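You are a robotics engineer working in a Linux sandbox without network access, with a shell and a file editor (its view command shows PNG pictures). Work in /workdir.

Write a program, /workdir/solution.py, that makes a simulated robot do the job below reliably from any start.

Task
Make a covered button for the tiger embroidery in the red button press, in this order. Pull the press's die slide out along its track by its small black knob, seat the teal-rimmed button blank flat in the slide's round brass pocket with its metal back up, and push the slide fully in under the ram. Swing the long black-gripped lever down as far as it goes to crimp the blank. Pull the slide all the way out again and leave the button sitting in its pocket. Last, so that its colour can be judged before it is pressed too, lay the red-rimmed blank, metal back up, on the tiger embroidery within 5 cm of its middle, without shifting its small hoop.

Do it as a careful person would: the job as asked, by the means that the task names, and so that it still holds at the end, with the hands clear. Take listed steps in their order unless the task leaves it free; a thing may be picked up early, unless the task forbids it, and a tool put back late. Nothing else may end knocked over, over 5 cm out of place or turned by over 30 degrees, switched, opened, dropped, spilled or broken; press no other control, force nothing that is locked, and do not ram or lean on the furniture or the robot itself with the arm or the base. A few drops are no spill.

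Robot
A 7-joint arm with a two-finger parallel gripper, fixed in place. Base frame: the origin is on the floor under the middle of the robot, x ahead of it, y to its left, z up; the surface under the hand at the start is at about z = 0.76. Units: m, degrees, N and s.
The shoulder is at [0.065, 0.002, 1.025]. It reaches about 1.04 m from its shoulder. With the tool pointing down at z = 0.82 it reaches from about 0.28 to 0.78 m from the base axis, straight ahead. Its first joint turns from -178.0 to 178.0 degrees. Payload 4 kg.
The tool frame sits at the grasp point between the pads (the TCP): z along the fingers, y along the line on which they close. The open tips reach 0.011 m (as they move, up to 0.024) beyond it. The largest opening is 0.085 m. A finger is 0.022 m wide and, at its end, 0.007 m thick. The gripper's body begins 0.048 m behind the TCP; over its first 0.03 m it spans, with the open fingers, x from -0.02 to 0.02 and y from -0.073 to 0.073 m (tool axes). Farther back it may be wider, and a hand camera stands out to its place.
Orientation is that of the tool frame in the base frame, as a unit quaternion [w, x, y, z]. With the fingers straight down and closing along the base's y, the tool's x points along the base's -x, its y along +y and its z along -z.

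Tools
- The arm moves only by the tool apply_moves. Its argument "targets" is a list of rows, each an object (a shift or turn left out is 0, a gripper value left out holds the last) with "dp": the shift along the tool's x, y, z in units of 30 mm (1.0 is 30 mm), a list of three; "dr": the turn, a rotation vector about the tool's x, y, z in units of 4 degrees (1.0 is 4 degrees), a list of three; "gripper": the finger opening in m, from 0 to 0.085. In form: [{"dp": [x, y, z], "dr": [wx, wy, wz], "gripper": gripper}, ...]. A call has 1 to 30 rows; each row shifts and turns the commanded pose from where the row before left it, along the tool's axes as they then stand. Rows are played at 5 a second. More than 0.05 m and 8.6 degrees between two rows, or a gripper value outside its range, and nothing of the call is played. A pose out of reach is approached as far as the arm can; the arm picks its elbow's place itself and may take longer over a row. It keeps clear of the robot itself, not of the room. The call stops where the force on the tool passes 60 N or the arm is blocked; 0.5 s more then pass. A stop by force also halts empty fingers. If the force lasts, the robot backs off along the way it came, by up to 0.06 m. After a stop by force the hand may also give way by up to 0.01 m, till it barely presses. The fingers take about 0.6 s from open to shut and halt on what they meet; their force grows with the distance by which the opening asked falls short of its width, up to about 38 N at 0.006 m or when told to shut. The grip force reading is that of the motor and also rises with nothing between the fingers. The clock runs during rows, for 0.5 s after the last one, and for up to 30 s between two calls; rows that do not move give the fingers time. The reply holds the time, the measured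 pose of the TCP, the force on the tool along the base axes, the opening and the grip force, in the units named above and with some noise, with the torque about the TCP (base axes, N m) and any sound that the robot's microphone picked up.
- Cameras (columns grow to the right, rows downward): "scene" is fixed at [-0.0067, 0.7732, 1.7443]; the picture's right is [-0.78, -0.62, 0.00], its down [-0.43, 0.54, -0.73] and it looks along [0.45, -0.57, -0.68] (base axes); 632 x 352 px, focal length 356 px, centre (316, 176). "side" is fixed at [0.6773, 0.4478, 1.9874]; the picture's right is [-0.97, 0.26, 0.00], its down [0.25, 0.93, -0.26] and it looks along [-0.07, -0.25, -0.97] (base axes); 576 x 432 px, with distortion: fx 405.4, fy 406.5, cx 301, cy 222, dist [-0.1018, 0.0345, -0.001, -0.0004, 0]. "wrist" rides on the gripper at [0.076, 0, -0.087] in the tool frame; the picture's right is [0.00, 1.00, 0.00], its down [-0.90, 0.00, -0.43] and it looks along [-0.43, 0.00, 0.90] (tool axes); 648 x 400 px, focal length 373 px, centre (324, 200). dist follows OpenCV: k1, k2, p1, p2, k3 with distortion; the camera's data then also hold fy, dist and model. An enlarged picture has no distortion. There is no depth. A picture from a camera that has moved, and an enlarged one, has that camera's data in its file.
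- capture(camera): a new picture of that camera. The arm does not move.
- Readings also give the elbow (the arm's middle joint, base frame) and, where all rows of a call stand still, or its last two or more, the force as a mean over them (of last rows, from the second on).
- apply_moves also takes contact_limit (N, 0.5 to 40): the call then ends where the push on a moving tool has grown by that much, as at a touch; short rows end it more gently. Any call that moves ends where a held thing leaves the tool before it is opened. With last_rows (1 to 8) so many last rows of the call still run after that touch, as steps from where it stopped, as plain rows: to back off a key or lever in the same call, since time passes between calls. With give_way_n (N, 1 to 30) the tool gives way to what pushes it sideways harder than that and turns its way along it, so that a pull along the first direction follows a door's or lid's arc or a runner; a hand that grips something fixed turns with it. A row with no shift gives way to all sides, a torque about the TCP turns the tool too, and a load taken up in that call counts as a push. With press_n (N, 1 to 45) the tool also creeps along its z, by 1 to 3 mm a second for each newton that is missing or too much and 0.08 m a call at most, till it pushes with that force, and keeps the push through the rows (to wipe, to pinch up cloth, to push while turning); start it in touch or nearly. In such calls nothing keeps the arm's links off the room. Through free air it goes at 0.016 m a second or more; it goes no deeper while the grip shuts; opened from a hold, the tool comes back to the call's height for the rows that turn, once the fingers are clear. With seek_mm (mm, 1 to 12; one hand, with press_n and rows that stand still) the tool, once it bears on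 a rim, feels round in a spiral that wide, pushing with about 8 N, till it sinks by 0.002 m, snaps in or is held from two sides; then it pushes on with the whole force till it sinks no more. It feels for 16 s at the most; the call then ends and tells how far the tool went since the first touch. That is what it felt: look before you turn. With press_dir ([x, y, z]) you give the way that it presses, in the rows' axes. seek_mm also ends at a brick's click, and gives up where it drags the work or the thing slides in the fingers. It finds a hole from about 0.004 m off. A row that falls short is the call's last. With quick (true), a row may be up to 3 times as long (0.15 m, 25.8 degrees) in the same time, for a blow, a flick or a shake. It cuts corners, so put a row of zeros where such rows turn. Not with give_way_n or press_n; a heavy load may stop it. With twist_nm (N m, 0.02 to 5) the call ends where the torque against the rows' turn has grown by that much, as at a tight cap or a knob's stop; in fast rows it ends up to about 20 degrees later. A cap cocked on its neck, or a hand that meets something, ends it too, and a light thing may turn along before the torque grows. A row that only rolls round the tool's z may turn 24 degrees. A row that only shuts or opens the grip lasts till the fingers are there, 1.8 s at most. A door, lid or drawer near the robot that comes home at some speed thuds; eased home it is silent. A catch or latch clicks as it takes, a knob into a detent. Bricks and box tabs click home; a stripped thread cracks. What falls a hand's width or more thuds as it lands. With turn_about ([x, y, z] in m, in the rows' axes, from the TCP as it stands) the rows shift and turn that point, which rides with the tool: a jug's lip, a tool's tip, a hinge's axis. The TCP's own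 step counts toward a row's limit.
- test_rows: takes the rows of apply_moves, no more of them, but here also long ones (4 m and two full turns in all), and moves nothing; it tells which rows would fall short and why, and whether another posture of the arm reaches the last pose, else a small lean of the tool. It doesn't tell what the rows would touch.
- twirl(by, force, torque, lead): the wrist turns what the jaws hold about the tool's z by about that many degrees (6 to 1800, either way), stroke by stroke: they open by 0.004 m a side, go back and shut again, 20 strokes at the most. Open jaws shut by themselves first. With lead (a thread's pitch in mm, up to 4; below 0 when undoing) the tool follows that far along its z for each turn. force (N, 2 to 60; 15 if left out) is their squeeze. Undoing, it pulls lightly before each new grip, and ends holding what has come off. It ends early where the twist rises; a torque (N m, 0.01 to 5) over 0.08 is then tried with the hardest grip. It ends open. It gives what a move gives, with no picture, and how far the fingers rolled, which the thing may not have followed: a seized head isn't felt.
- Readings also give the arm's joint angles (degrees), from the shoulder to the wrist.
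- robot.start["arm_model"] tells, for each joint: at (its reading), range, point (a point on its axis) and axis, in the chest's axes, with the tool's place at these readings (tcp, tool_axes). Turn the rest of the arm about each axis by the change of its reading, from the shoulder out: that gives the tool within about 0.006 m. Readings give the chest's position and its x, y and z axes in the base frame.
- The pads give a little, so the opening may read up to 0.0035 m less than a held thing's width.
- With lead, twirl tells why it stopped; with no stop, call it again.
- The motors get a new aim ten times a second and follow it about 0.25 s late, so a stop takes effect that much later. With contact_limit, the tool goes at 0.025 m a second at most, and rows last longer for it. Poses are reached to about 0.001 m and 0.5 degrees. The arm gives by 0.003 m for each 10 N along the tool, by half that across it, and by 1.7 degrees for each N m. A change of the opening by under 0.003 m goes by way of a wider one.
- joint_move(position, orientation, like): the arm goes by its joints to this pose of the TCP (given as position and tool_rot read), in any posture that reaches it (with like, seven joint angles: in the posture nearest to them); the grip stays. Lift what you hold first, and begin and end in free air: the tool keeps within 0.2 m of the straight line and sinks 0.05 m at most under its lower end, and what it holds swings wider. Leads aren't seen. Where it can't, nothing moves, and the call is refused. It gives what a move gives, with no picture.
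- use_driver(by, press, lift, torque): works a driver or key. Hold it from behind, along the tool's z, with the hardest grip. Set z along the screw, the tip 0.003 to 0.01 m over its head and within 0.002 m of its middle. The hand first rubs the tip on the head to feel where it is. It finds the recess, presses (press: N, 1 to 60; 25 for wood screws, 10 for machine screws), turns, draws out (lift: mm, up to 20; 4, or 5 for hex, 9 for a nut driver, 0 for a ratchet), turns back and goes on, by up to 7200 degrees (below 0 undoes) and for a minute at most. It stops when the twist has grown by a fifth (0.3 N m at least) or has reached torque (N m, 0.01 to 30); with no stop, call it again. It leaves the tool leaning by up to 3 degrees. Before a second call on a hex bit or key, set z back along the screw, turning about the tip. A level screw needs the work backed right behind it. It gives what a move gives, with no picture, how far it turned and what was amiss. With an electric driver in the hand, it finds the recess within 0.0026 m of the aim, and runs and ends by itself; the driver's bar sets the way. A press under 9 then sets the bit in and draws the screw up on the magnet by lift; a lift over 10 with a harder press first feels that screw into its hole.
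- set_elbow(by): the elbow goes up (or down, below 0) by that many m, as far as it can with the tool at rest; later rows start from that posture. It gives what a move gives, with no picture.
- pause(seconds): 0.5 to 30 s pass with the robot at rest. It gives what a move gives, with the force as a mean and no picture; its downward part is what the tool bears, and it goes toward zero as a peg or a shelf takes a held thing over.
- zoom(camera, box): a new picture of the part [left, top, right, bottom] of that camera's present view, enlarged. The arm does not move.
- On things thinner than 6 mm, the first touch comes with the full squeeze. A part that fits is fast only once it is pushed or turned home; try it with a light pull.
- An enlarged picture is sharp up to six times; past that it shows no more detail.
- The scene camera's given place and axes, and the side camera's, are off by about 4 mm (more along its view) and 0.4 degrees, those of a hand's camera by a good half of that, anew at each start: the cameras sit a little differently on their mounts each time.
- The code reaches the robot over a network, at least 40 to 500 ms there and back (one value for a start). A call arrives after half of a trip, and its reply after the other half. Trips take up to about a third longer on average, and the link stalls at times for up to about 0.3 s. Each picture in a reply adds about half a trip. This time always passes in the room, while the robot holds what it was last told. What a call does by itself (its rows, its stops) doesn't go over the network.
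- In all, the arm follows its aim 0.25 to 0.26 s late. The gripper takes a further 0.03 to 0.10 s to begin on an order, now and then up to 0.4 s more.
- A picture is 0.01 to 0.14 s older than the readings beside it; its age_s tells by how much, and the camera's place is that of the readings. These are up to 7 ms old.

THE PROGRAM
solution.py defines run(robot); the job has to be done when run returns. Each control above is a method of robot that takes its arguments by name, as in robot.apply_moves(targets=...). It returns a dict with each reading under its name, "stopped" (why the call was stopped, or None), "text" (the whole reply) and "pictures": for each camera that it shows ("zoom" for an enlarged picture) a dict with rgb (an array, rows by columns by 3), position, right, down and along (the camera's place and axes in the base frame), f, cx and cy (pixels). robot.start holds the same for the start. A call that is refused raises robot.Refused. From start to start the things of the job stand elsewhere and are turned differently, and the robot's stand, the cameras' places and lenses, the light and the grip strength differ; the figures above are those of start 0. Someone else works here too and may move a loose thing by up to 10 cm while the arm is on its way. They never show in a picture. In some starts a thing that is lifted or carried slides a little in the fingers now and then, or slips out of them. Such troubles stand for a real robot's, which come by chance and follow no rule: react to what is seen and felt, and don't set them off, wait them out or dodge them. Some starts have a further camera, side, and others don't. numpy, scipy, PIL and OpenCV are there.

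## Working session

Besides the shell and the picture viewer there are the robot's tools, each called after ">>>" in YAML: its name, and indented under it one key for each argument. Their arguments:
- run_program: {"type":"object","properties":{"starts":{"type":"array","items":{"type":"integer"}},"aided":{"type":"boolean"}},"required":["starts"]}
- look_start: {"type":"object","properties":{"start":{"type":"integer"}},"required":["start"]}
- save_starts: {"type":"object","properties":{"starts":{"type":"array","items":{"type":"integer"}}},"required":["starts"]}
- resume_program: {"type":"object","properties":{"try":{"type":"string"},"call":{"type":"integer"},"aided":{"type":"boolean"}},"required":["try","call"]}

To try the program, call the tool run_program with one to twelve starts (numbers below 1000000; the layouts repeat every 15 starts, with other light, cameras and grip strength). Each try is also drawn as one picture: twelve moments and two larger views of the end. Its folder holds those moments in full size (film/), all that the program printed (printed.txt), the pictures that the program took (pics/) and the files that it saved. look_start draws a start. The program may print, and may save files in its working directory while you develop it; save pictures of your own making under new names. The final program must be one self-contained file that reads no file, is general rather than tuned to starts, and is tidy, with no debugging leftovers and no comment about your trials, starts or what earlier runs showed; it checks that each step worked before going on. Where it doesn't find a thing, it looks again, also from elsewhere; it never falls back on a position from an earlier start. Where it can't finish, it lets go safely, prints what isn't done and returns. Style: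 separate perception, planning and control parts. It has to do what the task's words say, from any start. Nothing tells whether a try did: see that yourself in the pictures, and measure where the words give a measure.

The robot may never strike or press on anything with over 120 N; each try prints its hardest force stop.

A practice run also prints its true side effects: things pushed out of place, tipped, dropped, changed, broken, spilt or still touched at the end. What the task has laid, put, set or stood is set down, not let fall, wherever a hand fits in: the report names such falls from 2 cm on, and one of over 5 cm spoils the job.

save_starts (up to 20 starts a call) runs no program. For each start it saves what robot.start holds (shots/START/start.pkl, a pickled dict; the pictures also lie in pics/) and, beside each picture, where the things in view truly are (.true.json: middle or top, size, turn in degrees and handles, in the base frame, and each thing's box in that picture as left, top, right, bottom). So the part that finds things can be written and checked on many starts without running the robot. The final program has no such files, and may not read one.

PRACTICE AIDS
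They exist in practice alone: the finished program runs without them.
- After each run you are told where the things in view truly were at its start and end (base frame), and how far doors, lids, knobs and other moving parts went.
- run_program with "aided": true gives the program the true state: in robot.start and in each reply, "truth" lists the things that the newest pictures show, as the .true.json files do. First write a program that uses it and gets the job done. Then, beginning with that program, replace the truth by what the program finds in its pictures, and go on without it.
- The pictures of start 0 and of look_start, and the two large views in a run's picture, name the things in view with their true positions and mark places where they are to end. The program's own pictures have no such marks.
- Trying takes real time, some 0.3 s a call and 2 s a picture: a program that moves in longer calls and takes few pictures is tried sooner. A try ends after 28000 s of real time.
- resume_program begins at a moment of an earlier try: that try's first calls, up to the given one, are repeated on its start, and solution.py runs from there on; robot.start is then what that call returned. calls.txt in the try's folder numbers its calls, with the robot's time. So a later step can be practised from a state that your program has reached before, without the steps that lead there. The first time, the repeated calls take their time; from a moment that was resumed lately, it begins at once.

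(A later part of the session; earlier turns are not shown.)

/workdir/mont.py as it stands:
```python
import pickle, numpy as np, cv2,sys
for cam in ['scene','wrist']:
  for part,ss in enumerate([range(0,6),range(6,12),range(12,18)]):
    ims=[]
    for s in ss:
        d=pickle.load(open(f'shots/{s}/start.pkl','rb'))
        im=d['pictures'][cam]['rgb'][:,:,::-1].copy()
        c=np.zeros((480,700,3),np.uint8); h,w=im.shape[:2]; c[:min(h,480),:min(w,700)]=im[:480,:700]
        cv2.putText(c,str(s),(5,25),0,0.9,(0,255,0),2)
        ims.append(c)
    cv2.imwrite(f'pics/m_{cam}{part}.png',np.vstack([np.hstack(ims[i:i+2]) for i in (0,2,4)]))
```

```bash
cd /workdir && sed -n 500,665p runs/030_start61/log.txt | grep -v "truth" | cut -c1-200
```

```text
       find_blank red Blank[366.3  -2.2 770.7] tilt 3.2
274 559.7 apply_m {'n': 5} [366.8  -4.  831.3] F [-0.5, -0.4, 0.9] o 0.0287 35.8 
       route ('cost 0.00', None, 'option', [5], 'heading 80') 0.3s q [-16.3  28.5   1.1 121.7 -23.9  44.7 -33.4]
275 564.8 apply_m {'n': 21} [369.4  -3.1 856.4] F [1.2, 0.2, 0.7] o 0.0287 36.3 
276 565.8 apply_m {'n': 1, 'g': 0.04} [369.4  -3.1 856.7] F [0.3, 0.5, -0.1] o 0.0399 0.0 
277 567.5 pause {'seconds': 1} [369.4  -3.1 856.7] F [-0.5, 0.5, -0.1] o 0.0399 0.1 
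   FORCED DROP
>> Setback (lay the red blank on the embroidery): forced drop.
278 569.8 apply_m {'n': 8} [376.1  42.6 932.5] F [-0.2, -0.7, 0.2] o 0.0399 0.0 
       berth_at Berth[613.9 571.8 772. ] 72 20
       berth_at Berth[627.4 557.  772. ] 12 20
       berth_at Berth[607.  572.7 772. ] 92 25
       berth_at Berth[627.7 550.1 772. ] -8 30
279 571.0 apply_m {'n': 1, 'g': 0.085} [376.   42.4 932.3] F [1.3, 0.4, 0.9] o 0.085 0.0 
       route ('cost 0.00', None, 'option', [1], 'heading 180') 0.1s q [  52.7   46.6   18.5   99.1   28.2   87.9 -148.6]
280 577.0 apply_m {'n': 26} [405.2  -4.4 999.3] F [0.2, 0.4, -0.1] o 0.085 0.1 
281 577.0 capture {} [405.2  -4.4 999.3] F [0.2, 0.4, -0.1] o 0.085 0.1 
       spot_blanks red []
282 577.0 zoom {'box': [254, 158, 392, 243]} [405.2  -4.4 999.3] F [0.2, 0.4, -0.1] o 0.085 0.1 
       find_blank red None
       spot_faces red [[ 351.8 -139.4  769. ]]
283 577.0 zoom {'box': [400, 177, 539, 263]} [405.2  -4.4 999.3] F [0.2, 0.4, -0.1] o 0.085 0.1 
       find_face red Blank[ 351.  -139.9  760. ] tilt 180.0
       route ('cost 0.00', None, 'option', [0], 'heading -152') 0.0s q [ 42.6   0.5  44.9 116.4  -1.1  53.4   2.4]
284 580.7 apply_m {'n': 10} [ 322.8 -154.3 1006.1] F [-0.5, -0.4, 0.1] o 0.085 0.0 
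285 580.7 capture {} [ 322.8 -154.3 1006.1] F [-0.5, -0.4, 0.1] o 0.085 0.0 
       spot_blanks red []
286 580.7 zoom {'box': [255, 156, 394, 242]} [ 322.8 -154.3 1006.1] F [-0.5, -0.4, 0.1] o 0.085 0.0 
       find_blank red None
       spot_faces red [[ 350.9 -140.1  769. ]]
287 580.7 zoom {'box': [256, 157, 394, 242]} [ 322.8 -154.3 1006.1] F [-0.5, -0.4, 0.1] o 0.085 0.0 
       find_face red Blank[ 351.3 -140.5  760. ] tilt 180.0
288 583.0 apply_m {'n': 1, 'g': 0.04} [ 323.  -154.1 1006.2] F [-0.8, 0.1, -0.1] o 0.0397 0.0 
       costs -180:2.5 -170:3.6 -160:2.4 -150:1.5 -140:1.1 -130:1.5 -119:0.2 -109:0.1 -100:0.2 -89:0.2 -80:0.2 -70:0.2 -59:0.3 -50:0.3 -40:0.3 -30:0.4 -20:0.4 -10:0.4 0:0.5 10:0.5 20:0.6 30:0.5 40:0.5 
       route ('cost 0.00', None, 'option', [13], 'heading -115') 0.1s q [ 44.7 -31.3  71.9 123.2  10.8  52.8  51. ]
289 587.8 apply_m {'n': 20} [ 354.4 -135.2  834.7] F [0.3, 0.2, 0.0] o 0.0397 0.0 
290 589.7 apply_m {'contact_limit': 4, 'n': 6} [ 352.6 -135.6  806.2] F [0.1, 0.0, -1.0] o 0.0397 0.0 
291 590.6 apply_m {'n': 1} [ 352.6 -135.6  807.4] F [-0.7, 0.2, 0.2] o 0.0397 0.0 
292 591.4 apply_m {'n': 1} [ 354.1 -135.9  808.4] F [-0.9, -0.9, 0.2] o 0.0397 0.0 
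293 592.3 apply_m {'n': 1} [ 354.1 -135.8  808.4] F [0.2, 0.6, 0.8] o 0.0397 0.2 
294 594.5 apply_m {'contact_limit': 3, 'n': 8} [ 353.6 -135.1  786.2] F [-0.6, -0.2, -0.8] o 0.0397 0.1 
295 595.6 apply_m {'n': 1, 'g': 0.0} [ 353.4 -134.9  787.2] F [0.0, 1.3, 0.9] o 0.0277 35.6 
296 597.2 apply_m {'n': 5} [ 354.5 -134.4  831.5] F [-0.1, -0.3, 0.2] o 0.0277 36.0 
       route ('cost 1.22', array([ 32.1,  14.7,  58.8,  86. , -12.6,  86.4, -58.3]), 'option', [157], 'heading 95') 14.9s q [137.4 -39.6 128.6 125.1  60.3  63.   14.2]
297 615.1 apply_m {'n': 12} [ 421.2 -163.5 1097.9] F [0.3, -0.1, 0.1] o 0.0277 35.6 
>> Setback (lay the red blank on the embroidery): joint_move was refused (it found no way there; nothing moved).
298 616.9 apply_m {'n': 5} [ 429.4 -144.6 1144.4] F [-0.3, 0.4, 0.6] o 0.0277 36.0 
       route ('cost 0.55', None, 'option', [0], 'heading 110') 0.0s q [131.6 -24.  114.3  77.   40.9 107.4  53.7]
299 623.1 apply_m {'n': 28} [366.6  -2.9 831.8] F [0.6, 0.0, 0.2] o 0.0277 36.1 
300 627.3 apply_m {'contact_limit': 2.5, 'n': 16} [366.7  -3.4 787.5] F [-1.0, -0.2, -0.3] o 0.0277 35.6 stopped in row 16: TOUCH's line, as far al
301 628.3 apply_m {'n': 1, 'g': 0.04} [366.7  -3.4 787.5] F [0.0, 0.1, -0.5] o 0.0404 0.1 
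302 631.2 apply_m {'n': 11} [371.2 -19.9 929.3] F [-0.2, -0.3, 0.0] o 0.0404 0.0 
       berth_at Berth[613.9 571.8 772. ] 72 20
       berth_at Berth[627.4 557.  772. ] 12 20
       berth_at Berth[607.  572.7 772. ] 92 25
       berth_at Berth[627.7 550.1 772. ] -8 30
303 632.4 apply_m {'n': 1, 'g': 0.085} [371.2 -19.8 929. ] F [0.5, 0.2, -0.3] o 0.085 0.1 
       route ('cost 0.00', None, 'option', [0], 'heading 179') 0.0s q [131.  -20.4 145.3 113.8  -5.1  61.1 -51.7]
304 636.7 apply_m {'n': 18} [402.5  -2.4 999. ] F [-0.3, -0.3, -0.4] o 0.085 0.0 
305 636.7 capture {} [402.5  -2.4 999. ] F [-0.3, -0.3, -0.4] o 0.085 0.0 
       spot_blanks red []
306 636.7 zoom {'box': [256, 159, 394, 244]} [402.5  -2.4 999. ] F [-0.3, -0.3, -0.4] o 0.085 0.0 
       find_blank red None
       spot_faces red [[363.6   0.6 769. ]]
307 636.7 zoom {'box': [251, 164, 391, 251]} [402.5  -2.4 999. ] F [-0.3, -0.3, -0.4] o 0.085 0.0 
       find_face red Blank[361.9   0.8 760. ] tilt 180.0
308 639.0 apply_m {'n': 1, 'g': 0.04} [402.5  -2.3 998.9] F [-0.7, 0.0, -0.6] o 0.0406 0.0 
       costs -180:3.1 -170:3.1 -160:1.1 -150:0.5 -140:0.1 -130:0.2 -119:0.2 -109:0.2 -100:0.2 -89:0.3 -80:0.3 -70:0.3 -59:0.4 -50:0.4 -40:0.4 -30:0.5 -20:0.5 -10:0.5 0:0.5 10:0.5 20:0.5 30:0.4 40:0.4 
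       route ('cost 0.00', None, 'option', [7], 'heading -145') 0.0s q [124.4   0.4 129.2 117.1  -1.4  53.2   4.8]
309 642.2 apply_m {'n': 12} [361.7   5.4 832.7] F [0.1, 1.5, -0.2] o 0.0406 0.0 
310 643.9 apply_m {'contact_limit': 4, 'n': 5} [370.7   3.7 807.4] F [0.6, 0.7, -0.1] o 0.0406 0.1 
311 644.8 apply_m {'n': 1} [368.    3.8 808.7] F [0.4, 0.3, 0.2] o 0.0406 0.0 
312 645.6 apply_m {'n': 1} [368.1   3.8 808.7] F [0.0, 0.2, 0.0] o 0.0406 0.0 
313 646.5 apply_m {'n': 1} [367.9   4.2 808. ] F [0.8, 0.2, 0.5] o 0.0406 0.1 
314 648.7 apply_m {'contact_limit': 3, 'n': 8} [366.5   2.7 786.3] F [0.6, 0.6, -0.2] o 0.0406 0.0 
315 649.5 apply_m {'n': 1} [366.5   3.8 786.9] F [1.0, -0.4, 1.1] o 0.0406 0.1 
316 650.8 apply_m {'n': 1, 'g': 0.0} [366.5   3.8 786.7] F [-0.1, -0.1, 0.4] o 0.0282 36.0 
317 652.5 apply_m {'n': 5} [366.    6.  832.7] F [-0.5, 0.3, 1.0] o 0.0282 35.9 
       route ('cost 0.62', None, 'option', [49], 'heading 65') 18.8s q [157.9 -42.7 134.8 111.9  37.7  68.  -10.2]
318 678.8 apply_m {'n': 30} [288.4 104.2 928.7] F [0.0, -0.3, 0.0] o 0.0282 35.7 
319 681.2 apply_m {'n': 9} [274.2 122.6 802.6] F [0.2, -0.6, -0.6] o 0.0282 35.3 
320 683.9 apply_m {'contact_limit': 2.5, 'n': 14} [272.2 124.1 780.5] F [0.6, 0.9, 1.0] o 0.0282 35.7 stopped in row 10: TOUCH's line, as far al
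321 685.0 apply_m {'n': 1, 'g': 0.04} [272.1 124.1 780.5] F [0.2, -0.4, 0.5] o 0.0403 0.1 
322 686.6 apply_m {'n': 5} [271.9 124.5 826.3] F [-0.2, -0.3, 0.6] o 0.0403 0.2 
323 688.1 apply_m {'n': 1, 'g': 0.085} [272.  124.6 826.1] F [0.0, 1.1, 0.6] o 0.0852 0.1 
       route ('cost 0.19', None, 'option', [0], 'heading -155') 0.0s q [  74.9   66.1   44.    96.5   -8.7   87.1 -139.7]
324 694.7 apply_m {'n': 28} [303.8 137.4 996. ] F [0.0, 0.0, -0.3] o 0.0852 0.0 
325 694.7 capture {} [303.8 137.4 996. ] F [0.0, 0.0, -0.3] o 0.0852 0.0 
       spot_blanks red [[275.7 127.5 769. ]]
326 694.7 zoom {'box': [250, 155, 392, 243]} [303.8 137.4 996. ] F [0.0, 0.0, -0.3] o 0.0852 0.0 
       find_blank red Blank[274.3 126.8 766.3] tilt 2.7
       grounded Blank[275. 127. 769.] tilt 0.0
327 696.7 apply_m {'n': 1, 'g': 0.04} [303.7 137.4 995.9] F [-0.3, 1.0, 0.6] o 0.0404 0.1 
       costs -180:0.1 -170:0.0 -160:0.0 -150:0.0 -140:0.0 -130:0.1 -119:0.1 -109:0.1 -100:0.2 -89:0.2 -80:0.3 -70:0.5 -59:0.5 -50:0.6 -40:1.3 -30:1.4 -20:1.4 -10:1.4 0:1.5 10:1.6 20:0.8 30:0.8 40:0.8 
       route ('cost 1.08', array([28.3, 11.4,  0.1, 83.7, -0. , 84.9, -3.2]), 'option', [5], 'heading -155') 18.1s q [107.1 -21.5  57.2 125.6  26.   59.4 -37.7]
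328 717.7 apply_m {'n': 10} [ 411.2  185.  1098.5] F [0.3, -0.5, 0.0] o 0.0404 0.1 
329 723.3 joint_m {} [ 408.6  188.2 1100. ] F [-0.7, 0.5, -0.7] o 0.0404 0.0 
330 726.4 apply_m {'n': 12} [277.  131.1 833.9] F [0.0, 0.4, -0.2] o 0.0404 0.0 
331 726.4 zoom {'box': [217, 99, 444, 239]} [277.  131.1 833.9] F [0.0, 0.4, -0.2] o 0.0404 0.0 
       find_blank red Blank[274.3 126.  767.7] tilt 2.3
       grounded Blank[275.4 126.5 769. ] tilt 0.0
332 727.5 apply_m {'n': 1, 'g': 0.04} [277.1 131.2 834.3] F [-0.1, -1.0, -0.1] o 0.0404 0.0 
333 729.6 apply_m {'contact_limit': 4, 'n': 7} [278.  127.4 798.7] F [-0.7, 0.6, 0.0] o 0.0404 0.1 
334 730.4 apply_m {'n': 1} [279.3 128.3 799.7] F [0.7, 0.3, 0.6] o 0.0404 0.0 
335 731.3 apply_m {'n': 1} [279.1 128.2 799.6] F [-0.1, -0.1, -1.0] o 0.0404 0.2 
336 732.2 apply_m {'n': 1} [279.1 128.2 799.6] F [-1.3, 1.3, 0.7] o 0.0404 0.0 
337 733.8 apply_m {'contact_limit': 3, 'n': 5} [278.9 126.5 785.7] F [0.5, 0.0, 0.8] o 0.0404 0.0 
338 734.7 apply_m {'n': 1} [279.1 128.2 787. ] F [-0.2, 0.0, 0.5] o 0.0404 0.1 
339 735.7 apply_m {'n': 1, 'g': 0.0} [279.1 128.1 786.9] F [0.1, -0.5, 0.1] o 0.0286 35.8 
340 735.7 zoom {'box': [228, 204, 419, 321]} [279.1 128.1 786.9] F [0.1, -0.5, 0.1] o 0.0286 35.8 
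       find_blank red Blank[272.6 125.1 767.3] tilt 1.3
341 737.7 apply_m {'n': 5} [280.1 130.4 831.5] F [-0.9, 0.1, -0.4] o 0.0286 35.6 
       berth_at Berth[613.9 571.8 772. ] 72 20
       berth_at Berth[627.4 557.  772. ] 12 20
       berth_at Berth[607.  572.7 772. ] 92 25
       berth_at Berth[627.7 550.1 772. ] -8 30
       route ('cost 0.00', None, 'option', [0], 'heading 72') 0.0s q [ 27.7  28.7  -1.4 121.   -1.   50.2  -3.4]
342 744.0 apply_m {'n': 28} [595.5 521.  919.8] F [-0.5, 0.6, -0.1] o 0.0286 36.5 
343 744.0 capture {} [595.5 521.  919.8] F [-0.5, 0.6, -0.1] o 0.0286 36.5 
       spot_hoop [608.4 552.2 772. ]
       spot_tail [600.9 533.7 772. ]
       berth_at Berth[600.9 533.7 776.5] 73 15
344 746.0 apply_m {'n': 5} [600.4 528.1 846.4] F [0.1, -0.3, 0.1] o 0.0286 35.9 
345 746.0 zoom {'box': [218, 198, 431, 329]} [600.4 528.1 846.4] F [0.1, -0.3, 0.1] o 0.0286 35.9 
       find_blank red Blank[601.1 533.2 827.1] tilt 0.8
       held [ 1.6  0.  18.4] [-34.1  -0.1 -94. ] -> [ 1.7  0.9 19.9] [-32.5  -0.2 -94.6]
346 747.8 apply_m {'contact_limit': 4, 'n': 4} [600.5 526.9 830.2] F [0.2, 0.1, 0.6] o 0.0286 35.7 
347 747.8 zoom {'box': [221, 196, 432, 326]} [600.5 526.9 830.2] F [0.2, 0.1, 0.6] o 0.0286 35.7 
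       find_blank red Blank[601.4 532.1 811.1] tilt 0.3
       held [ 1.7  0.9 19.9] [-32.5  -0.2 -94.6] -> [ 1.1  0.8 20.1] [-32.5  -0.2 -94.6]
348 749.5 apply_m {'contact_limit': 4, 'n': 4} [599.  529.4 810.2] F [-0.7, -1.1, 0.1] o 0.0286 35.9 
349 749.5 zoom {'box': [221, 197, 431, 327]} [599.  529.4 810.2] F [-0.7, -1.1, 0.1] o 0.0286 35.9 
       find_blank red Blank[599.9 534.9 791. ] tilt 0.3
       held [ 1.1  0.8 20.1] [-32.5  -0.2 -94.6] -> [ 0.8  0.7 20.2] [-32.5  -0.2 -94.6]
350 750.7 apply_m {'n': 1} [598.9 529.4 810.5] F [-1.3, 0.9, 0.0] o 0.0286 35.4 
351 751.5 apply_m {'n': 1} [599.8 528.3 810.4] F [0.0, -0.4, -0.4] o 0.0286 36.1 
352 753.4 apply_m {'contact_limit': 2.5, 'n': 6} [599.6 528.6 806.1] F [0.4, -0.9, -0.6] o 0.0286 36.1 
353 754.4 apply_m {'n': 1, 'g': 0.04} [599.7 528.5 806.2] F [-0.1, -0.7, 0.7] o 0.04 0.2 
354 756.2 apply_m {'n': 5} [600.7 528.4 851.6] F [-0.5, -0.3, 0.2] o 0.04 0.0 
355 756.2 zoom {'box': [203, 79, 449, 230]} [600.7 528.4 851.6] F [-0.5, -0.3, 0.2] o 0.04 0.0 
       find_blank red Blank[596.9 531.3 779.9] tilt 0.9
356 757.8 apply_m {'n': 3} [594.4 521.3 918.4] F [-0.1, -0.1, 0.4] o 0.04 0.0 
357 757.8 capture {} [594.4 521.3 918.4] F [-0.1, -0.1, 0.4] o 0.04 0.0 
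       spot_hoop [609.8 552.8 772. ]
>> Done: lay the red blank on the embroidery.
358 759.9 apply_m {'n': 5} [588.3 506.6 965.3] F [0.6, -0.1, 0.1] o 0.04 0.1 
```

```bash
cd /workdir && for s in 60 63; do echo == $s; grep -n -B3 "joint_move was refused" runs/030_start$s/log.txt | grep -v truth | cut -c1-220; done; echo; grep -h -B2 "joint_m {}" runs/0[12]*/log.txt runs/030*/log.txt | grep route | cut -c1-200 | sort -u | head -70
```

```text
== 60
466-       spot_faces teal []
467-       route ('cost 1.17', array([112. ,  21.6,   0. ,  69.6,  -0. ,  88.8,  -6.9]), 'option', [0], 'heading -75') 0.2s q [-54.4 -57.5 -23.7 112.1 -52.6 117.5  75.5]
468-177 334.9 apply_m {'n': 10} [ 216.9  393.6 1101.5] F [-0.6, -0.2, -0.8] o 0.085 0.0 
469:>> Setback (seat the teal blank in the pocket): joint_move was refused (it found no way there; nothing moved).
== 63
152-       spot_faces teal []
153-       route ('cost 1.05', array([111.9,  21.6,   0. ,  69.6,  -0. ,  88.8,  -6.9]), 'option', [0], 'heading -75') 0.1s q [161.8 -16.3  52.3  72.1  33.   88.9 -30.5]
154- 66 122.0 apply_m {'n': 10} [ 163.5  420.3 1100.5] F [-0.6, -0.6, 0.1] o 0.0852 0.0 
155:>> Setback (seat the teal blank in the pocket): joint_move was refused (it found no way there; nothing moved).
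--
235-       spot_faces teal []
236-       route ('cost 1.17', array([111.9,  21.6,   0. ,  69.6,  -0. ,  88.8,  -6.9]), 'option', [0], 'heading -75') 0.1s q [-54.7 -57.5 -23.9 112.3 -52.2 117.4  75.6]
237- 96 180.5 apply_m {'n': 10} [ 218.2  393.  1100. ] F [-0.3, -0.2, -0.8] o 0.0852 0.1 
238:>> Setback (seat the teal blank in the pocket): joint_move was refused (it found no way there; nothing moved).
--
421-       spot_faces teal []
422-       route ('cost 1.05', array([111.9,  21.6,   0. ,  69.6,  -0. ,  88.8,  -6.9]), 'option', [0], 'heading -75') 0.1s q [165.2 -16.8  53.   71.4  35.3  90.2 -32.3]
423-161 300.3 apply_m {'n': 10} [ 164.3  419.4 1100.3] F [-0.7, 0.0, 0.4] o 0.0852 0.1 
424:>> Setback (seat the teal blank in the pocket): joint_move was refused (it found no way there; nothing moved).

       route ('cost 1.05', array([ -18.8,   10.9,    0.1,   84.2,   -0. ,   84.8, -161.3]), 'option', [0], 'heading -0') 0.2s q [   0.2   55.9   42.3   63.6  -46.3   61.6 -136.7]
       route ('cost 1.05', array([ -18.9,   10.9,    0.1,   84.3,   -0. ,   84.8, -161.2]), 'option', [0], 'heading -0') 0.2s q [  -1.3   56.2   40.3   60.7  -43.2   63.4 -139.6]
       route ('cost 1.05', array([ -63.2,   14.6,    0.1,   79.5,   -0. ,   85.9, -161.9]), 'option', [0], 'heading -45') 0.2s q [ -49.7   64.3   38.3   40.8  -41.9   69.2 -149.4]
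       route ('cost 1.05', array([ -63.2,   14.6,    0.1,   79.5,   -0. ,   85.9, -161.9]), 'option', [0], 'heading -45') 0.2s q [ -50.4   67.1   41.9   34.   -44.1   75.3 -151.5]
       route ('cost 1.05', array([ -67.3,   15.1,    0.1,   78.8,   -0. ,   86.1, -157.8]), 'option', [0], 'heading -45') 0.2s q [ -56.6   67.3   34.9   31.6  -39.3   73.6 -149.8]
       route ('cost 1.05', array([ -67.3,   15.1,    0.1,   78.8,   -0. ,   86.1, -157.8]), 'option', [0], 'heading -45') 0.2s q [ -57.5   66.8   30.9   31.8  -35.5   72.4 -150.5]
       route ('cost 1.06', array([ -19. ,   10.9,    0.1,   84.3,   -0. ,   84.8, -161. ]), 'option', [0], 'heading 0') 0.2s q [   5.5   60.9   58.7   63.5  -60.9   68.8 -131.4]
       route ('cost 1.08', array([22.8, 11.1,  0.1, 84. , -0. , 84.9, -2.8]), 'option', [0], 'heading -160') 0.1s q [-60.6 -38.5 -41.5  68.  -67.2 113.9  39.3]
       route ('cost 1.08', array([28.3, 11.4,  0.1, 83.7, -0. , 84.9, -3.2]), 'option', [5], 'heading -155') 18.1s q [107.1 -21.5  57.2 125.6  26.   59.4 -37.7]
       route ('cost 1.09', array([ -8.8,  10.6,   0.1,  84.7,  -0. ,  84.7, -56.1]), 'option', [59], 'heading 115') 26.9s q [-101.9  -62.2  -48.   126.1  -45.1   76.4    7. ]
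       route ('cost 1.09', array([22.8, 11.1,  0.1, 84. , -0. , 84.9, -2.8]), 'option', [0], 'heading -160') 0.1s q [-63.2 -40.1 -38.8  67.9 -70.8 116.9  40.2]
       route ('cost 1.10', array([ -0.7,  10.5,   0.1,  84.8,  -0. ,  84.7, -69.2]), 'option', [58], 'heading 110') 22.1s q [ 100.3  -12.5   58.9  127.8   40.2   66.1 -111.7]
       route ('cost 1.11', array([   5.9,   11.7,   34.3,   85. ,   -6.6,   85.3, -151.7]), 'option', [1], 'heading -0') 0.6s q [ -14.9   48.2    7.2   58.1   -9.    65.  -157.8]
       route ('cost 1.11', array([   5.9,   11.7,   34.3,   85.1,   -6.6,   85.3, -151.5]), 'option', [1], 'heading -0') 0.7s q [ -15.4   48.5    6.8   57.4   -9.5   65.2 -156.8]
       route ('cost 1.11', array([   5.9,   11.7,   34.3,   85.1,   -6.6,   85.3, -151.8]), 'option', [0], 'heading -0') 0.3s q [ -15.3   48.6    6.8   57.3   -9.5   65.2 -157.5]
       route ('cost 1.11', array([   5.9,   11.7,   34.3,   85.1,   -6.6,   85.3, -151.8]), 'option', [1], 'heading -0') 0.5s q [ -14.7   48.7    7.4   57.    -9.4   65.5 -158. ]
       route ('cost 1.11', array([  13.5,   11.4,   35. ,   85.4,   -6.6,   85.2, -158.7]), 'option', [0], 'heading -0') 0.3s q [   1.4   51.9   31.8   67.4  -35.5   55.  -145.4]
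       route ('cost 1.11', array([  13.6,   11.4,   35. ,   85.4,   -6.5,   85.2, -158.9]), 'option', [0], 'heading -0') 0.3s q [   1.8   52.9   33.    65.7  -36.4   56.6 -146.1]
       route ('cost 1.11', array([  41.9,   12.4,    0.1,   82.3,   -0. ,   85.2, -111.8]), 'option', [58], 'heading 110') 5.8s q [41.4 57.3  9.1 23.  -7.5 90.  -0.7]
       route ('cost 1.11', array([ -49.9,   15.8,   26.8,   79.2,   -7.1,   86.6, -148.8]), 'option', [1], 'heading -45') 0.9s q [ -63.1   64.     7.1   23.9   -9.9   82.6 -159. ]
       route ('cost 1.11', array([ -50. ,   15.8,   26.8,   79.2,   -7.1,   86.6, -148.8]), 'option', [0], 'heading -45') 0.2s q [ -63.1   64.3    8.2   23.1  -10.9   83.4 -158.8]
       route ('cost 1.11', array([66.9, 15.1,  0. , 78.8, -0. , 86.1, -6.9]), 'option', [0], 'heading -120') 0.1s q [  23.1   10.8   30.2   56.8  -19.9  107.  -119.3]
       route ('cost 1.11', array([66.9, 15.1,  0. , 78.8, -0. , 86.1, -6.9]), 'option', [0], 'heading -120') 0.1s q [  25.3    9.4   28.6   67.8  -18.    96.9 -119.1]
       route ('cost 1.11', array([66.9, 15.1,  0. , 78.8, -0. , 86.1, -6.9]), 'option', [0], 'heading -120') 0.2s q [  14.5    8.7   14.1   67.7  -15.2   96.1 -121.4]
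       route ('cost 1.12', array([  13.4,   11.4,   35. ,   85.5,   -6.5,   85.2, -158.4]), 'option', [0], 'heading 0') 0.3s q [   9.7   57.6   53.2   67.7  -55.3   63.4 -135.6]
       route ('cost 1.12', array([-23.1,  11.1,   0.1,  84. ,  -0. ,  84.9,   3.2]), 'option', [0], 'heading 160') 0.1s q [  11.3   20.3 -115.8   94.3   46.3   65.5  -47.2]
       route ('cost 1.12', array([66.9, 15.1,  0. , 78.8, -0. , 86.1, -6.9]), 'option', [0], 'heading -120') 0.1s q [   6.7    8.6    4.5   67.8  -13.6   95.6 -123.1]
       route ('cost 1.14', array([66.9, 15.1,  0. , 78.8, -0. , 86.1, -6.9]), 'option', [0], 'heading -120') 0.2s q [122.  -26.9  69.9  78.2  26.8 109.6 135.3]
       route ('cost 1.14', array([66.9, 15.1,  0.1, 78.8, -0. , 86.1, -6.9]), 'option', [0], 'heading -120') 0.1s q [  46.    69.    11.5    2.4  -16.3  100.2 -151.4]
       route ('cost 1.15', array([  13.5,   11.4,   35. ,   85.4,   -6.5,   85.2, -158.6]), 'option', [0], 'heading -0') 0.4s q [  16.5   70.9   83.7   68.4  -82.1   81.8 -128.6]
       route ('cost 1.15', array([ -13.4,   10.8,    0.1,   84.5,   -0. ,   84.8, -126.5]), 'option', [0], 'heading 40') 0.7s q [-162.2  -48.9 -126.7   95.4  -86.7   42.6 -102. ]
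       route ('cost 1.15', array([ -17.6,   10.9,    0.1,   84.3,   -0. ,   84.8, -162.3]), 'option', [0], 'heading 0') 1.3s q [-104.4   10.4 -140.2   72.7   14.7   82.4  -11.7]
       route ('cost 1.15', array([ -30.8,   18. ,   49.4,   80.4,  -13.6,   87.7, -145.8]), 'option', [1], 'heading -45') 0.8s q [ -58.5   59.5    8.3   34.1  -10.1   77.5 -161.8]
       route ('cost 1.15', array([ -30.9,   18. ,   49.3,   80.4,  -13.6,   87.7, -145.8]), 'option', [1], 'heading -45') 0.7s q [ -59.    59.5    6.5   33.5   -8.8   77.4 -162. ]
       route ('cost 1.15', array([-23.1,  11.1,   0.1,  84. ,  -0. ,  84.9,   3.2]), 'option', [0], 'heading 160') 0.1s q [124.1 -27.3  45.1  74.4  48.4  99.1 -39.9]
       route ('cost 1.15', array([66.9, 15.1,  0. , 78.8, -0. , 86.1, -6.8]), 'option', [0], 'heading -120') 0.2s q [ 23.9   4.1 -18.3  70.7   1.4 105.3 138.1]
       route ('cost 1.16', array([  35.9,   14.7,   58.9,   86. ,  -12.6,   86.4, -157.3]), 'option', [0], 'heading -0') 0.3s q [   5.    57.6   33.6   54.6  -35.4   61.2 -154.6]
       route ('cost 1.16', array([ -18.9,   10.9,    0.1,   84.3,   -0. ,   84.8, -161.1]), 'option', [0], 'heading -0') 0.1s q [ 142.5  -53.5  140.7   57.2   28.7   68.5 -165.1]
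       route ('cost 1.16', array([-40.8,  18.5, -58.1,  83.5,  15.6,  86.7, 162.8]), 'option', [0], 'heading -0') 0.3s q [-17.6  65.6 -56.1  52.9  56.3  68.2 153.6]
       route ('cost 1.16', array([-40.8,  18.5, -58.1,  83.5,  15.6,  86.7, 162.9]), 'option', [0], 'heading -0') 0.3s q [-17.7  66.  -56.9  52.2  56.7  68.9 153.9]
       route ('cost 1.17', array([-40.8,  18.5, -58.1,  83.4,  15.6,  86.7, 163. ]), 'option', [0], 'heading -0') 0.3s q [-18.6  66.3 -59.5  53.9  59.8  69.  152.1]
       route ('cost 1.17', array([-67.2,  15.1,   0.1,  78.8,  -0. ,  86.1,   7.3]), 'option', [0], 'heading 120') 0.3s q [107.4 -28.1  68.7  81.3  27.4 107.5 147.7]
       route ('cost 1.17', array([22.9, 11.1,  0.1, 84. , -0. , 84.9, -2.8]), 'option', [0], 'heading -160') 0.1s q [-112.    -6.8 -174.8   63.3   22.1  105.7  -76.8]
       route ('cost 1.18', array([ -50. ,   15.8,   26.8,   79.2,   -7.1,   86.6, -148.8]), 'option', [0], 'heading -45') 0.2s q [ -86.    42.7   -4.6  110.2 -130.    43.9  -20.1]
       route ('cost 1.18', array([ -50. ,   15.8,   26.8,   79.2,   -7.1,   86.6, -148.8]), 'option', [0], 'heading -45') 0.2s q [ -87.2   42.8   -5.5  110.9 -129.7   44.1  -19.6]
       route ('cost 1.18', array([ -50. ,   15.8,   26.8,   79.2,   -7.1,   86.6, -148.8]), 'option', [0], 'heading -45') 0.3s q [ -87.    43.    -5.   110.  -128.4   44.4  -21. ]
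       route ('cost 1.18', array([ 30.2,  11.5,   0.1,  83.5,  -0. ,  85. , -58. ]), 'option', [0], 'heading 152') 0.9s q [-11.7  74.9 -67.2  71.6  17.6 117.6 125.6]
       route ('cost 1.18', array([-51.1,  13.3,   0. ,  81.2,  -0. ,  85.5,   6.1]), 'option', [0], 'heading 135') 0.1s q [130.7 -10.   35.   73.5  18.1  83.3 -20.4]
       route ('cost 1.19', array([  53.9,   19.4,   75.1,   86.4,  -18.8,   88.5, -158.5]), 'option', [0], 'heading 1') 0.4s q [  18.1   63.9   53.5   49.3  -50.6   72.2 -159. ]
       route ('cost 1.19', array([-41. ,  18.4, -58.2,  83.5,  15.6,  86.7, 163.1]), 'option', [0], 'heading -0') 0.3s q [-20.   71.  -71.6  52.7  70.8  75.5 149.9]
       route ('cost 1.19', array([-46.9,  23.8, -72.1,  83.3,  22.6,  89.1, 156.1]), 'option', [0], 'heading 0') 0.3s q [-20.6  71.1 -72.3  53.5  71.4  75.4 149.9]
       route ('cost 1.19', array([-47. ,  23.8, -72.1,  83.2,  22.6,  89.1, 156.2]), 'option', [0], 'heading 0') 0.3s q [-19.5  67.2 -62.4  54.8  62.9  69.5 151.2]
       route ('cost 1.19', array([-47. ,  23.8, -72.1,  83.3,  22.6,  89.1, 156.2]), 'option', [0], 'heading 0') 0.2s q [-19.6  69.6 -67.7  52.8  67.   73.2 150.3]
       route ('cost 1.19', array([-51.1,  13.3,   0. ,  81.2,  -0. ,  85.5,   6.1]), 'option', [0], 'heading 135') 0.1s q [134.2  -9.   38.3  71.9  17.8  83.9 -20.3]
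       route ('cost 1.20', array([-52.1,  29.2, -82. ,  83.2,  28.9,  92.1, 152.2]), 'option', [0], 'heading -0') 0.6s q [-13.2  57.4 -42.2  49.2  37.9  73.4 161.7]
       route ('cost 1.20', array([-52.2,  29.2, -82. ,  83.2,  28.9,  92.1, 152.1]), 'option', [0], 'heading -0') 0.2s q [-13.5  57.5 -42.5  49.5  38.1  73.4 161.7]
       route ('cost 1.20', array([-52.2,  29.2, -82. ,  83.2,  28.9,  92.1, 152.4]), 'option', [0], 'heading -0') 0.4s q [-13.4  57.4 -42.5  49.4  37.8  73.5 161.6]
       route ('cost 1.20', array([-52.3,  29.2, -82. ,  83.2,  28.9,  92.1, 152.5]), 'option', [0], 'heading -0') 1.1s q [-13.2  57.8 -42.6  49.7  38.7  73.3 161. ]
       route ('cost 1.21', array([   5.9,   11.7,   34.3,   85.1,   -6.6,   85.3, -151.8]), 'option', [0], 'heading -0') 0.2s q [ -38.8   37.9    0.7  125.5 -134.1   53.6  -13.6]
       route ('cost 1.21', array([  10.8,   11.5,   34.8,   85.3,   -6.6,   85.2, -156.2]), 'option', [0], 'heading -0') 0.2s q [ -25.7   35.9    9.5  130.8 -140.1   57.2  -14.6]
       route ('cost 1.21', array([  10.8,   11.5,   34.8,   85.3,   -6.6,   85.2, -156.2]), 'option', [0], 'heading -0') 0.2s q [ -26.1   35.4    7.1  131.2 -142.3   55.6  -12.9]
       route ('cost 1.22', array([  10.8,   11.5,   34.8,   85.3,   -6.6,   85.2, -156.2]), 'option', [0], 'heading -0') 0.2s q [ -29.7   36.3    4.7  130.9 -141.4   56.6  -10.7]
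       route ('cost 1.32', array([ -18.9,   10.9,    0.1,   84.3,   -0. ,   84.8, -161.3]), 'option', [0], 'heading -0') 0.2s q [133.9 -80.2  84.4  64.   88.3  85.2 161.5]
       route ('cost 1.34', array([ 103.5,   38. ,   99. ,   82.8,  -38.3,  101.1, -145.9]), 'option', [45], 'heading 45') 11.1s q [53.2 40.3  7.4 62.5 -4.7 52.2 -0.5]
       route ('cost 1.35', array([-49.2,  29.2, -82. ,  83.2,  28.9,  92.1, 149.5]), 'option', [0], 'heading 0') 0.9s q [ -53.4   24.8 -127.5   71.7   45.9   96.1  -36.7]
       route ('cost 1.35', array([-49.3,  29.2, -82. ,  83.2,  28.9,  92.1, 149.6]), 'option', [0], 'heading 0') 0.9s q [ -53.1   25.  -127.5   71.7   46.2   95.7  -36.6]
```

```bash
cd /workdir && grep -n ">>" runs/030_start54/log.txt; sed -n '/FORCED DROP/,$p' runs/030_start54/log.txt | tail -190 | cut -c1-200 | head -120
```

```text
47:>> Done: find the press.
70:>> Done: pull the slide out.
107:>> Setback (seat the teal blank in the pocket): forced drop.
186:>> Setback (seat the teal blank in the pocket): forced drop.
289:>> Done: seat the teal blank in the pocket.
307:>> Done: push the slide in.
335:>> Done: crimp the blank.
358:>> Done: pull the slide out again.
397:>> Setback (lay the red blank on the embroidery): forced drop.
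441:>> Setback (lay the red blank on the embroidery): the fingers missed the red blank.
473:>> Setback (lay the red blank on the embroidery): the fingers met something beside the blank.
510:>> Setback (lay the red blank on the embroidery): the fingers missed the red blank.
542:>> Setback (lay the red blank on the embroidery): the fingers met something beside the blank.
579:>> Setback (lay the red blank on the embroidery): the fingers missed the red blank.
583:>> Not done: lay the red blank on the embroidery.
213 400.2 apply_m {'n': 1, 'g': 0.04} [427.8 303.  859.5] F [0.2, 0.2, 0.4] o 0.0403 0.0 
214 402.0 pause {'seconds': 1} [427.8 303.  859.5] F [0.0, 0.5, 0.7] o 0.0403 0.1 
   FORCED DROP
>> Setback (lay the red blank on the embroidery): forced drop.
215 404.3 apply_m {'n': 8} [387.3 323.2 929.8] F [-0.2, 0.4, -0.2] o 0.0403 0.0 
       berth_at Berth[661.  590.4 772. ] 71 30
       berth_at Berth[674.2 575.4 772. ] 11 30
       berth_at Berth[654.2 591.5 772. ] 91 35
       berth_at Berth[674.3 568.4 772. ] -9 35
216 405.6 apply_m {'n': 1, 'g': 0.085} [387.2 323.2 930. ] F [-0.8, 0.1, 0.0] o 0.0853 0.0 
       route ('cost 0.00', None, 'option', [0], 'heading 165') 0.0s q [ 108.7   50.1   43.6  107.7   41.9   52.5 -130.8]
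217 408.4 apply_m {'n': 10} [ 396.9  310.7 1000.2] F [0.0, -0.1, -0.1] o 0.0853 0.0 
218 408.4 capture {} [ 396.9  310.7 1000.2] F [0.0, -0.1, -0.1] o 0.0853 0.0 
      truth but [780, 11, 793]; but [540, 262, 767]; tig [651, 576, 767]; but [745, 160, 767];
       spot_blanks red [[540.5 261.4 769. ]]
219 408.4 zoom {'box': [263, 24, 404, 111]} [ 396.9  310.7 1000.2] F [0.0, -0.1, -0.1] o 0.0853 0.0 
      truth but [780, 11, 793]; but [540, 262, 767]; tig [651, 576, 767]; but [745, 160, 767];
       find_blank red Blank[541.7 261.6 769. ] tilt 1.1
       grounded Blank[541.8 261.6 769. ] tilt 0.0
       route ('cost 0.00', None, 'option', [0], 'heading 156') 0.0s q [ 80.5  18.3  28.7 101.2  18.7  54.7 -78.4]
220 412.1 apply_m {'n': 10} [514.4 274.5 997.6] F [-0.3, 0.3, 0.2] o 0.0853 0.1 
221 412.1 capture {} [514.4 274.5 997.6] F [-0.3, 0.3, 0.2] o 0.0853 0.1 
      truth but [780, 11, 793]; but [540, 262, 767]; tig [651, 576, 767]; but [745, 160, 767];
       spot_blanks red [[541.2 260.8 769. ]]
222 412.1 zoom {'box': [255, 154, 397, 242]} [514.4 274.5 997.6] F [-0.3, 0.3, 0.2] o 0.0853 0.1 
      truth but [780, 11, 793]; but [540, 262, 767]; tig [651, 576, 767]; but [745, 160, 767];
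       find_blank red Blank[541.3 261.2 766.1] tilt 4.9
       grounded Blank[541.3 261.2 769. ] tilt 0.0
223 414.5 apply_m {'n': 1, 'g': 0.04} [514.3 274.6 998.1] F [-0.4, 0.7, 0.7] o 0.0406 0.2 
       costs -180:6.3 -170:5.0 -160:5.1 -150:4.0 -140:3.2 -130:2.3 -119:1.8 -109:2.3 -100:2.8 -89:2.6 -80:2.6 -70:2.4 -59:2.6 -50:2.6 -40:3.2 -30:3.4 -20:3.5 -10:3.4 0:3.1 10:3.6 20:4.5 30:4.8 40:6.2 
       route ('cost 0.79', None, 'option', [38], 'heading 10') 16.7s q [ 64.   26.8  29.7  89.2  11.3  55.5 -68.1]
224 437.9 apply_m {'n': 28} [533.4 259.6 831.9] F [0.4, -0.3, -0.8] o 0.0406 0.1 
225 437.9 zoom {'box': [210, 98, 440, 239]} [533.4 259.6 831.9] F [0.4, -0.3, -0.8] o 0.0406 0.1 
      truth but [780, 11, 793]; but [540, 262, 767]; tig [651, 576, 767]; but [745, 160, 767];
       find_blank red Blank[539.1 261.2 769.7] tilt 1.4
       grounded Blank[539.8 261.4 769. ] tilt 0.0
226 439.2 apply_m {'n': 1, 'g': 0.04} [533.5 259.6 832. ] F [0.2, -0.1, -0.5] o 0.0406 0.0 
227 441.4 apply_m {'contact_limit': 4, 'n': 7} [533.6 260.4 799.8] F [0.0, 0.2, -0.1] o 0.0406 0.1 
228 442.3 apply_m {'n': 1} [533.8 260.5 800.1] F [0.0, -0.1, 0.4] o 0.0406 0.0 
229 444.1 apply_m {'contact_limit': 3, 'n': 5} [533.6 259.6 789.9] F [-0.7, 0.5, 0.3] o 0.0406 0.1 stopped in row 5: TOUCH's line, as far alo
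230 445.4 apply_m {'contact_limit': 4, 'n': 3} [531.3 260.5 801. ] F [0.2, -0.7, -0.4] o 0.0406 0.1 
231 446.4 apply_m {'n': 1} [530.7 259.9 800.7] F [0.6, 1.2, 0.9] o 0.0406 0.1 
232 448.3 apply_m {'contact_limit': 3, 'n': 5} [530.9 260.2 789.4] F [0.3, 0.6, -0.2] o 0.0406 0.1 stopped in row 5: TOUCH's line, as far alo
233 449.4 apply_m {'n': 1, 'g': 0.0} [531.6 259.1 792.3] F [0.0, -0.8, 6.2] o 0.0 16.8 
234 449.4 zoom {'box': [235, 193, 417, 305]} [531.6 259.1 792.3] F [0.0, -0.8, 6.2] o 0.0 16.8 
      truth but [780, 11, 793]; but [545, 269, 769] t9; tig [651, 576, 767]; but [745, 160, 767];
       find_blank red None
>> Setback (lay the red blank on the embroidery): the fingers missed the red blank.
235 451.6 apply_m {'n': 1, 'g': 0.04} [531.4 258.9 792.2] F [0.9, -0.9, -0.5] o 0.0398 0.1 
236 454.6 apply_m {'n': 11} [511.1 256.6 927.4] F [0.4, 0.1, 0.8] o 0.0398 0.2 
       berth_at Berth[661.  590.4 772. ] 71 30
       berth_at Berth[674.2 575.4 772. ] 11 30
       berth_at Berth[654.2 591.5 772. ] 91 35
       berth_at Berth[674.3 568.4 772. ] -9 35
237 456.0 apply_m {'n': 1, 'g': 0.085} [510.5 256.  926.7] F [-0.3, -0.2, 0.0] o 0.0849 0.1 
       route ('cost 0.00', None, 'option', [0], 'heading -104') 0.0s q [  80.2   34.7   66.1  110.2  -45.3   35.6 -162.3]
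238 462.7 apply_m {'n': 30} [526.3 238.5 980.2] F [-0.4, 0.9, 0.3] o 0.0849 0.0 
239 465.9 apply_m {'n': 12} [532.7 232.  999.1] F [0.1, -0.5, -0.6] o 0.0849 0.1 
240 465.9 capture {} [532.7 232.  999.1] F [0.1, -0.5, -0.6] o 0.0849 0.1 
      truth but [780, 11, 793]; but [547, 271, 767]; tig [651, 576, 767]; but [745, 160, 767];
       spot_blanks red [[548.  272.6 769. ]]
241 465.9 zoom {'box': [257, 141, 398, 228]} [532.7 232.  999.1] F [0.1, -0.5, -0.6] o 0.0849 0.1 
      truth but [780, 11, 793]; but [547, 271, 767]; tig [651, 576, 767]; but [745, 160, 767];
       find_blank red Blank[547.7 272.3 772.2] tilt 6.4
       grounded Blank[547.8 272.4 769. ] tilt 0.0
242 468.2 apply_m {'n': 1, 'g': 0.04} [532.6 232.  999.2] F [0.5, 0.7, -0.2] o 0.04 0.0 
       costs -180:3.3 -170:3.4 -160:3.2 -150:3.1 -140:3.2 -130:3.5 -119:3.9 -109:3.1 -100:2.9 -89:2.8 -80:1.7 -70:1.5 -59:1.1 -50:0.8 -40:0.6 -30:0.6 -20:1.1 -10:1.6 0:4.0 10:5.7 20:4.8 30:3.5 40:4.5 
       route ('cost 0.00', None, 'option', [69], 'heading 165') 18.1s q [  9.5  23.5  -5.1  91.6 -24.9  55.   74.6]
243 491.1 apply_m {'n': 20} [554.1 271.1 830.5] F [-0.8, 0.3, 0.1] o 0.04 0.1 
244 491.1 zoom {'box': [209, 96, 442, 240]} [554.1 271.1 830.5] F [-0.8, 0.3, 0.1] o 0.04 0.1 
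      truth but [780, 11, 793]; but [547, 271, 767]; tig [651, 576, 767]; but [745, 160, 767];
       find_blank red Blank[545.3 272.  767. ] tilt 0.2
       grounded Blank[547.3 271.5 769. ] tilt 0.0
245 492.4 apply_m {'n': 1, 'g': 0.04} [554.3 271.1 830.9] F [-0.5, 0.3, 0.1] o 0.04 0.1 
246 494.5 apply_m {'contact_limit': 4, 'n': 7} [553.2 269.7 800.3] F [-0.5, -0.1, 0.2] o 0.04 0.1 
247 496.0 apply_m {'contact_limit': 3, 'n': 5} [553.6 269.3 795.8] F [0.0, 0.8, 0.3] o 0.04 0.0 stopped in row 3: TOUCH's line, as far alo
248 497.1 apply_m {'contact_limit': 4, 'n': 2} [557.3 269.3 800.8] F [0.5, 0.2, 0.0] o 0.04 0.1 
249 498.0 apply_m {'n': 1} [556.4 269.  800.7] F [1.0, 0.0, -0.6] o 0.04 0.1 
250 499.6 apply_m {'contact_limit': 3, 'n': 5} [556.5 268.9 795.3] F [-0.1, -0.4, 1.2] o 0.04 0.0 stopped in row 4: TOUCH's line, as far alo
>> Setback (lay the red blank on the embroidery): the fingers met something beside the blank.
251 502.3 apply_m {'n': 10} [576.5 263.6 930.5] F [1.3, -0.3, -0.4] o 0.04 0.0 
       berth_at Berth[661.  590.4 772. ] 71 30
       berth_at Berth[674.2 575.4 772. ] 11 30
       berth_at Berth[654.2 591.5 772. ] 91 35
       berth_at Berth[674.3 568.4 772. ] -9 35
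252 503.7 apply_m {'n': 1, 'g': 0.085} [576.5 263.9 930.1] F [-0.9, -0.2, 0.4] o 0.0852 0.1 
       route ('cost 0.67', None, 'option', [0], 'heading -154') 0.1s q [ 23.4  61.2  16.1  32.4 -27.1 109.  -31.6]
253 506.5 apply_m {'n': 10} [577.6 287.8 998.3] F [-0.1, -0.8, 1.1] o 0.0852 0.0 
254 506.5 capture {} [577.6 287.8 998.3] F [-0.1, -0.8, 1.1] o 0.0852 0.0 
      truth but [780, 11, 793]; but [547, 271, 767]; tig [651, 576, 767]; but [745, 160, 767];
       spot_blanks red [[548.9 272.4 769. ]]
255 506.5 zoom {'box': [252, 154, 394, 242]} [577.6 287.8 998.3] F [-0.1, -0.8, 1.1] o 0.0852 0.0 
      truth but [780, 11, 793]; but [547, 271, 767]; tig [651, 576, 767]; but [745, 160, 767];
       find_blank red Blank[547.2 270.7 764.1] tilt 2.4
       grounded Blank[548.4 271.4 769. ] tilt 0.0
256 508.9 apply_m {'n': 1, 'g': 0.04} [577.7 287.9 998.2] F [-0.2, 0.2, -0.4] o 0.0393 0.0 
       costs -180:3.7 -170:2.9 -160:2.6 -150:1.3 -140:1.8 -130:2.1 -119:1.2 -109:1.3 -100:1.5 -89:1.6 -80:0.8 -70:1.2 -59:0.8 -50:0.7 -40:0.6 -30:0.6 -20:1.0 -10:1.3 0:3.2 10:4.7 20:3.8 30:2.5 40:4.0 
       route ('cost 0.00', None, 'option', [42], 'heading 30') 19.6s q [ 38.7  34.2  17.1  69.6 -10.1  67.9   4.1]
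257 534.6 apply_m {'n': 30} [546.8 270.7 937.4] F [0.4, 0.3, -0.2] o 0.0393 0.0 
258 536.6 apply_m {'n': 6} [543.2 268.7 831.5] F [0.0, -0.8, 0.2] o 0.0393 0.0 
259 536.6 zoom {'box': [207, 93, 440, 237]} [543.2 268.7 831.5] F [0.0, -0.8, 0.2] o 0.0393 0.0 
      truth but [780, 11, 793]; but [547, 271, 767]; tig [651, 576, 767]; but [745, 160, 767];
       find_blank red Blank[546.3 270.9 769.3] tilt 0.4
       grounded Blank[546.5 271.  769. ] tilt 0.0
260 538.0 apply_m {'n': 1, 'g': 0.04} [543.5 268.4 831.6] F [-0.4, 0.2, 0.3] o 0.0393 0.0 
261 540.1 apply_m {'contact_limit': 4, 'n': 7} [541.6 268.2 800.7] F [0.3, -0.2, 0.5] o 0.0393 0.1 
262 542.0 apply_m {'contact_limit': 3, 'n': 5} [540.1 268.4 790. ] F [0.0, 1.0, 0.5] o 0.0393 0.0 stopped in row 5: TOUCH's line, as far alo
263 543.4 apply_m {'contact_limit': 4, 'n': 3} [539.3 266.  799.8] F [-0.3, -0.3, -0.5] o 0.0393 0.0 
264 544.3 apply_m {'n': 1} [538.4 266.  801.3] F [0.1, 0.3, -0.2] o 0.0393 0.0 
265 545.2 apply_m {'n': 1} [538.3 265.8 799.8] F [0.1, 0.4, 0.1] o 0.0393 0.0 
266 546.2 apply_m {'n': 1} [538.8 266.3 800. ] F [-1.3, 0.3, -0.4] o 0.0393 0.0 
267 548.2 apply_m {'contact_limit': 3, 'n': 5} [538.5 266.6 788.6] F [0.7, -1.4, 0.5] o 0.0393 0.0 stopped in row 5: TOUCH's line, as far alo
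268 549.3 apply_m {'n': 1, 'g': 0.0} [538.4 266.4 790.6] F [-0.8, -0.4, 4.3] o 0.0 15.7 
269 549.3 zoom {'box': [232, 198, 415, 311]} [538.4 266.4 790.6] F [-0.8, -0.4, 4.3] o 0.0 15.7 
      truth but [780, 11, 793]; but [556, 277, 767] t2; tig [651, 576, 767]; but [745, 160, 767];
       find_blank red None
>> Setback (lay the red blank on the embroidery): the fingers missed the red blank.
270 551.3 apply_m {'n': 1, 'g': 0.04} [538.3 266.4 790.5] F [-0.7, -0.1, -0.8] o 0.0401 0.2 
271 554.2 apply_m {'n': 11} [520.  256.6 928.6] F [-0.4, 0.1, -1.0] o 0.0401 0.1 
       berth_at Berth[661.  590.4 772. ] 71 30
```

```bash
cd /workdir && grep -n "capture\|zoom" runs/030_start54/calls.txt | tail -22; ls runs/030_start54/pics | tail -30; cat dev/pic.py dev/mont.py
```

```text
202:202 382.2 s zoom
210:210 391.6 s zoom
218:218 408.6 s capture
219:219 409.2 s zoom
221:221 412.4 s capture
222:222 413.0 s zoom
225:225 438.1 s zoom
234:234 449.7 s zoom
240:240 466.1 s capture
241:241 466.7 s zoom
244:244 491.3 s zoom
254:254 506.8 s capture
255:255 507.3 s zoom
259:259 536.8 s zoom
269:269 549.6 s zoom
274:274 560.2 s capture
275:275 560.8 s zoom
278:278 576.3 s zoom
289:289 595.9 s capture
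290:290 596.4 s zoom
294:294 627.4 s zoom
304:304 640.6 s zoom
273_zoom.json
273_zoom.png
280_wrist.json
280_wrist.png
281_zoom.json
281_zoom.png
285_zoom.json
285_zoom.png
295_wrist.json
295_wrist.png
296_zoom.json
296_zoom.png
301_zoom.json
301_zoom.png
311_zoom.json
311_zoom.png
316_wrist.json
316_wrist.png
317_zoom.json
317_zoom.png
321_zoom.json
321_zoom.png
332_wrist.json
332_wrist.png
333_zoom.json
333_zoom.png
338_zoom.json
338_zoom.png
348_zoom.json
348_zoom.png
import sys,glob,re
# list picture files in order with the call numbers of the log
run=sys.argv[1]
calls=[int(l.split()[0]) for l in open(run+'/log.txt') if re.match(r'\s*\d+\s+[\d.]+ (capture|zoom)',l)]
pics=sorted(f for f in glob.glob(run+'/pics/*.png') if '/000_' not in f)
m=dict(zip(calls,pics))
print(' '.join(m[int(n)] for n in sys.argv[2:]))
import cv2,numpy as np,sys
def mont(fs,out,cols=2,scale=1.0,label=True):
    ims=[]
    for f in fs:
        im=cv2.imread(f) if isinstance(f,str) else f
        if scale!=1: im=cv2.resize(im,None,fx=scale,fy=scale,interpolation=cv2.INTER_AREA)
        im=im.copy()
        if label and isinstance(f,str): cv2.putText(im,f.split('/')[-1][:-4],(3,14),0,0.45,(0,255,0),1)
        ims.append(im)
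    H=max(i.shape[0] for i in ims); W=max(i.shape[1] for i in ims)
    rows=(len(ims)+cols-1)//cols
    c=np.zeros((H*rows,W*cols,3),np.uint8)
    for n,im in enumerate(ims): c[n//cols*H:n//cols*H+im.shape[0],n%cols*W:n%cols*W+im.shape[1]]=im
    cv2.imwrite(out,c)
if __name__=='__main__':
    mont(sys.argv[3:],'pics/a.png',int(sys.argv[1]),float(sys.argv[2]))
```

```bash
cd /workdir && python3 dev/mont.py 2 1 $(python3 dev/pic.py runs/030_start54 221 225 240 244 254 259)
```

```text
(no output)
```

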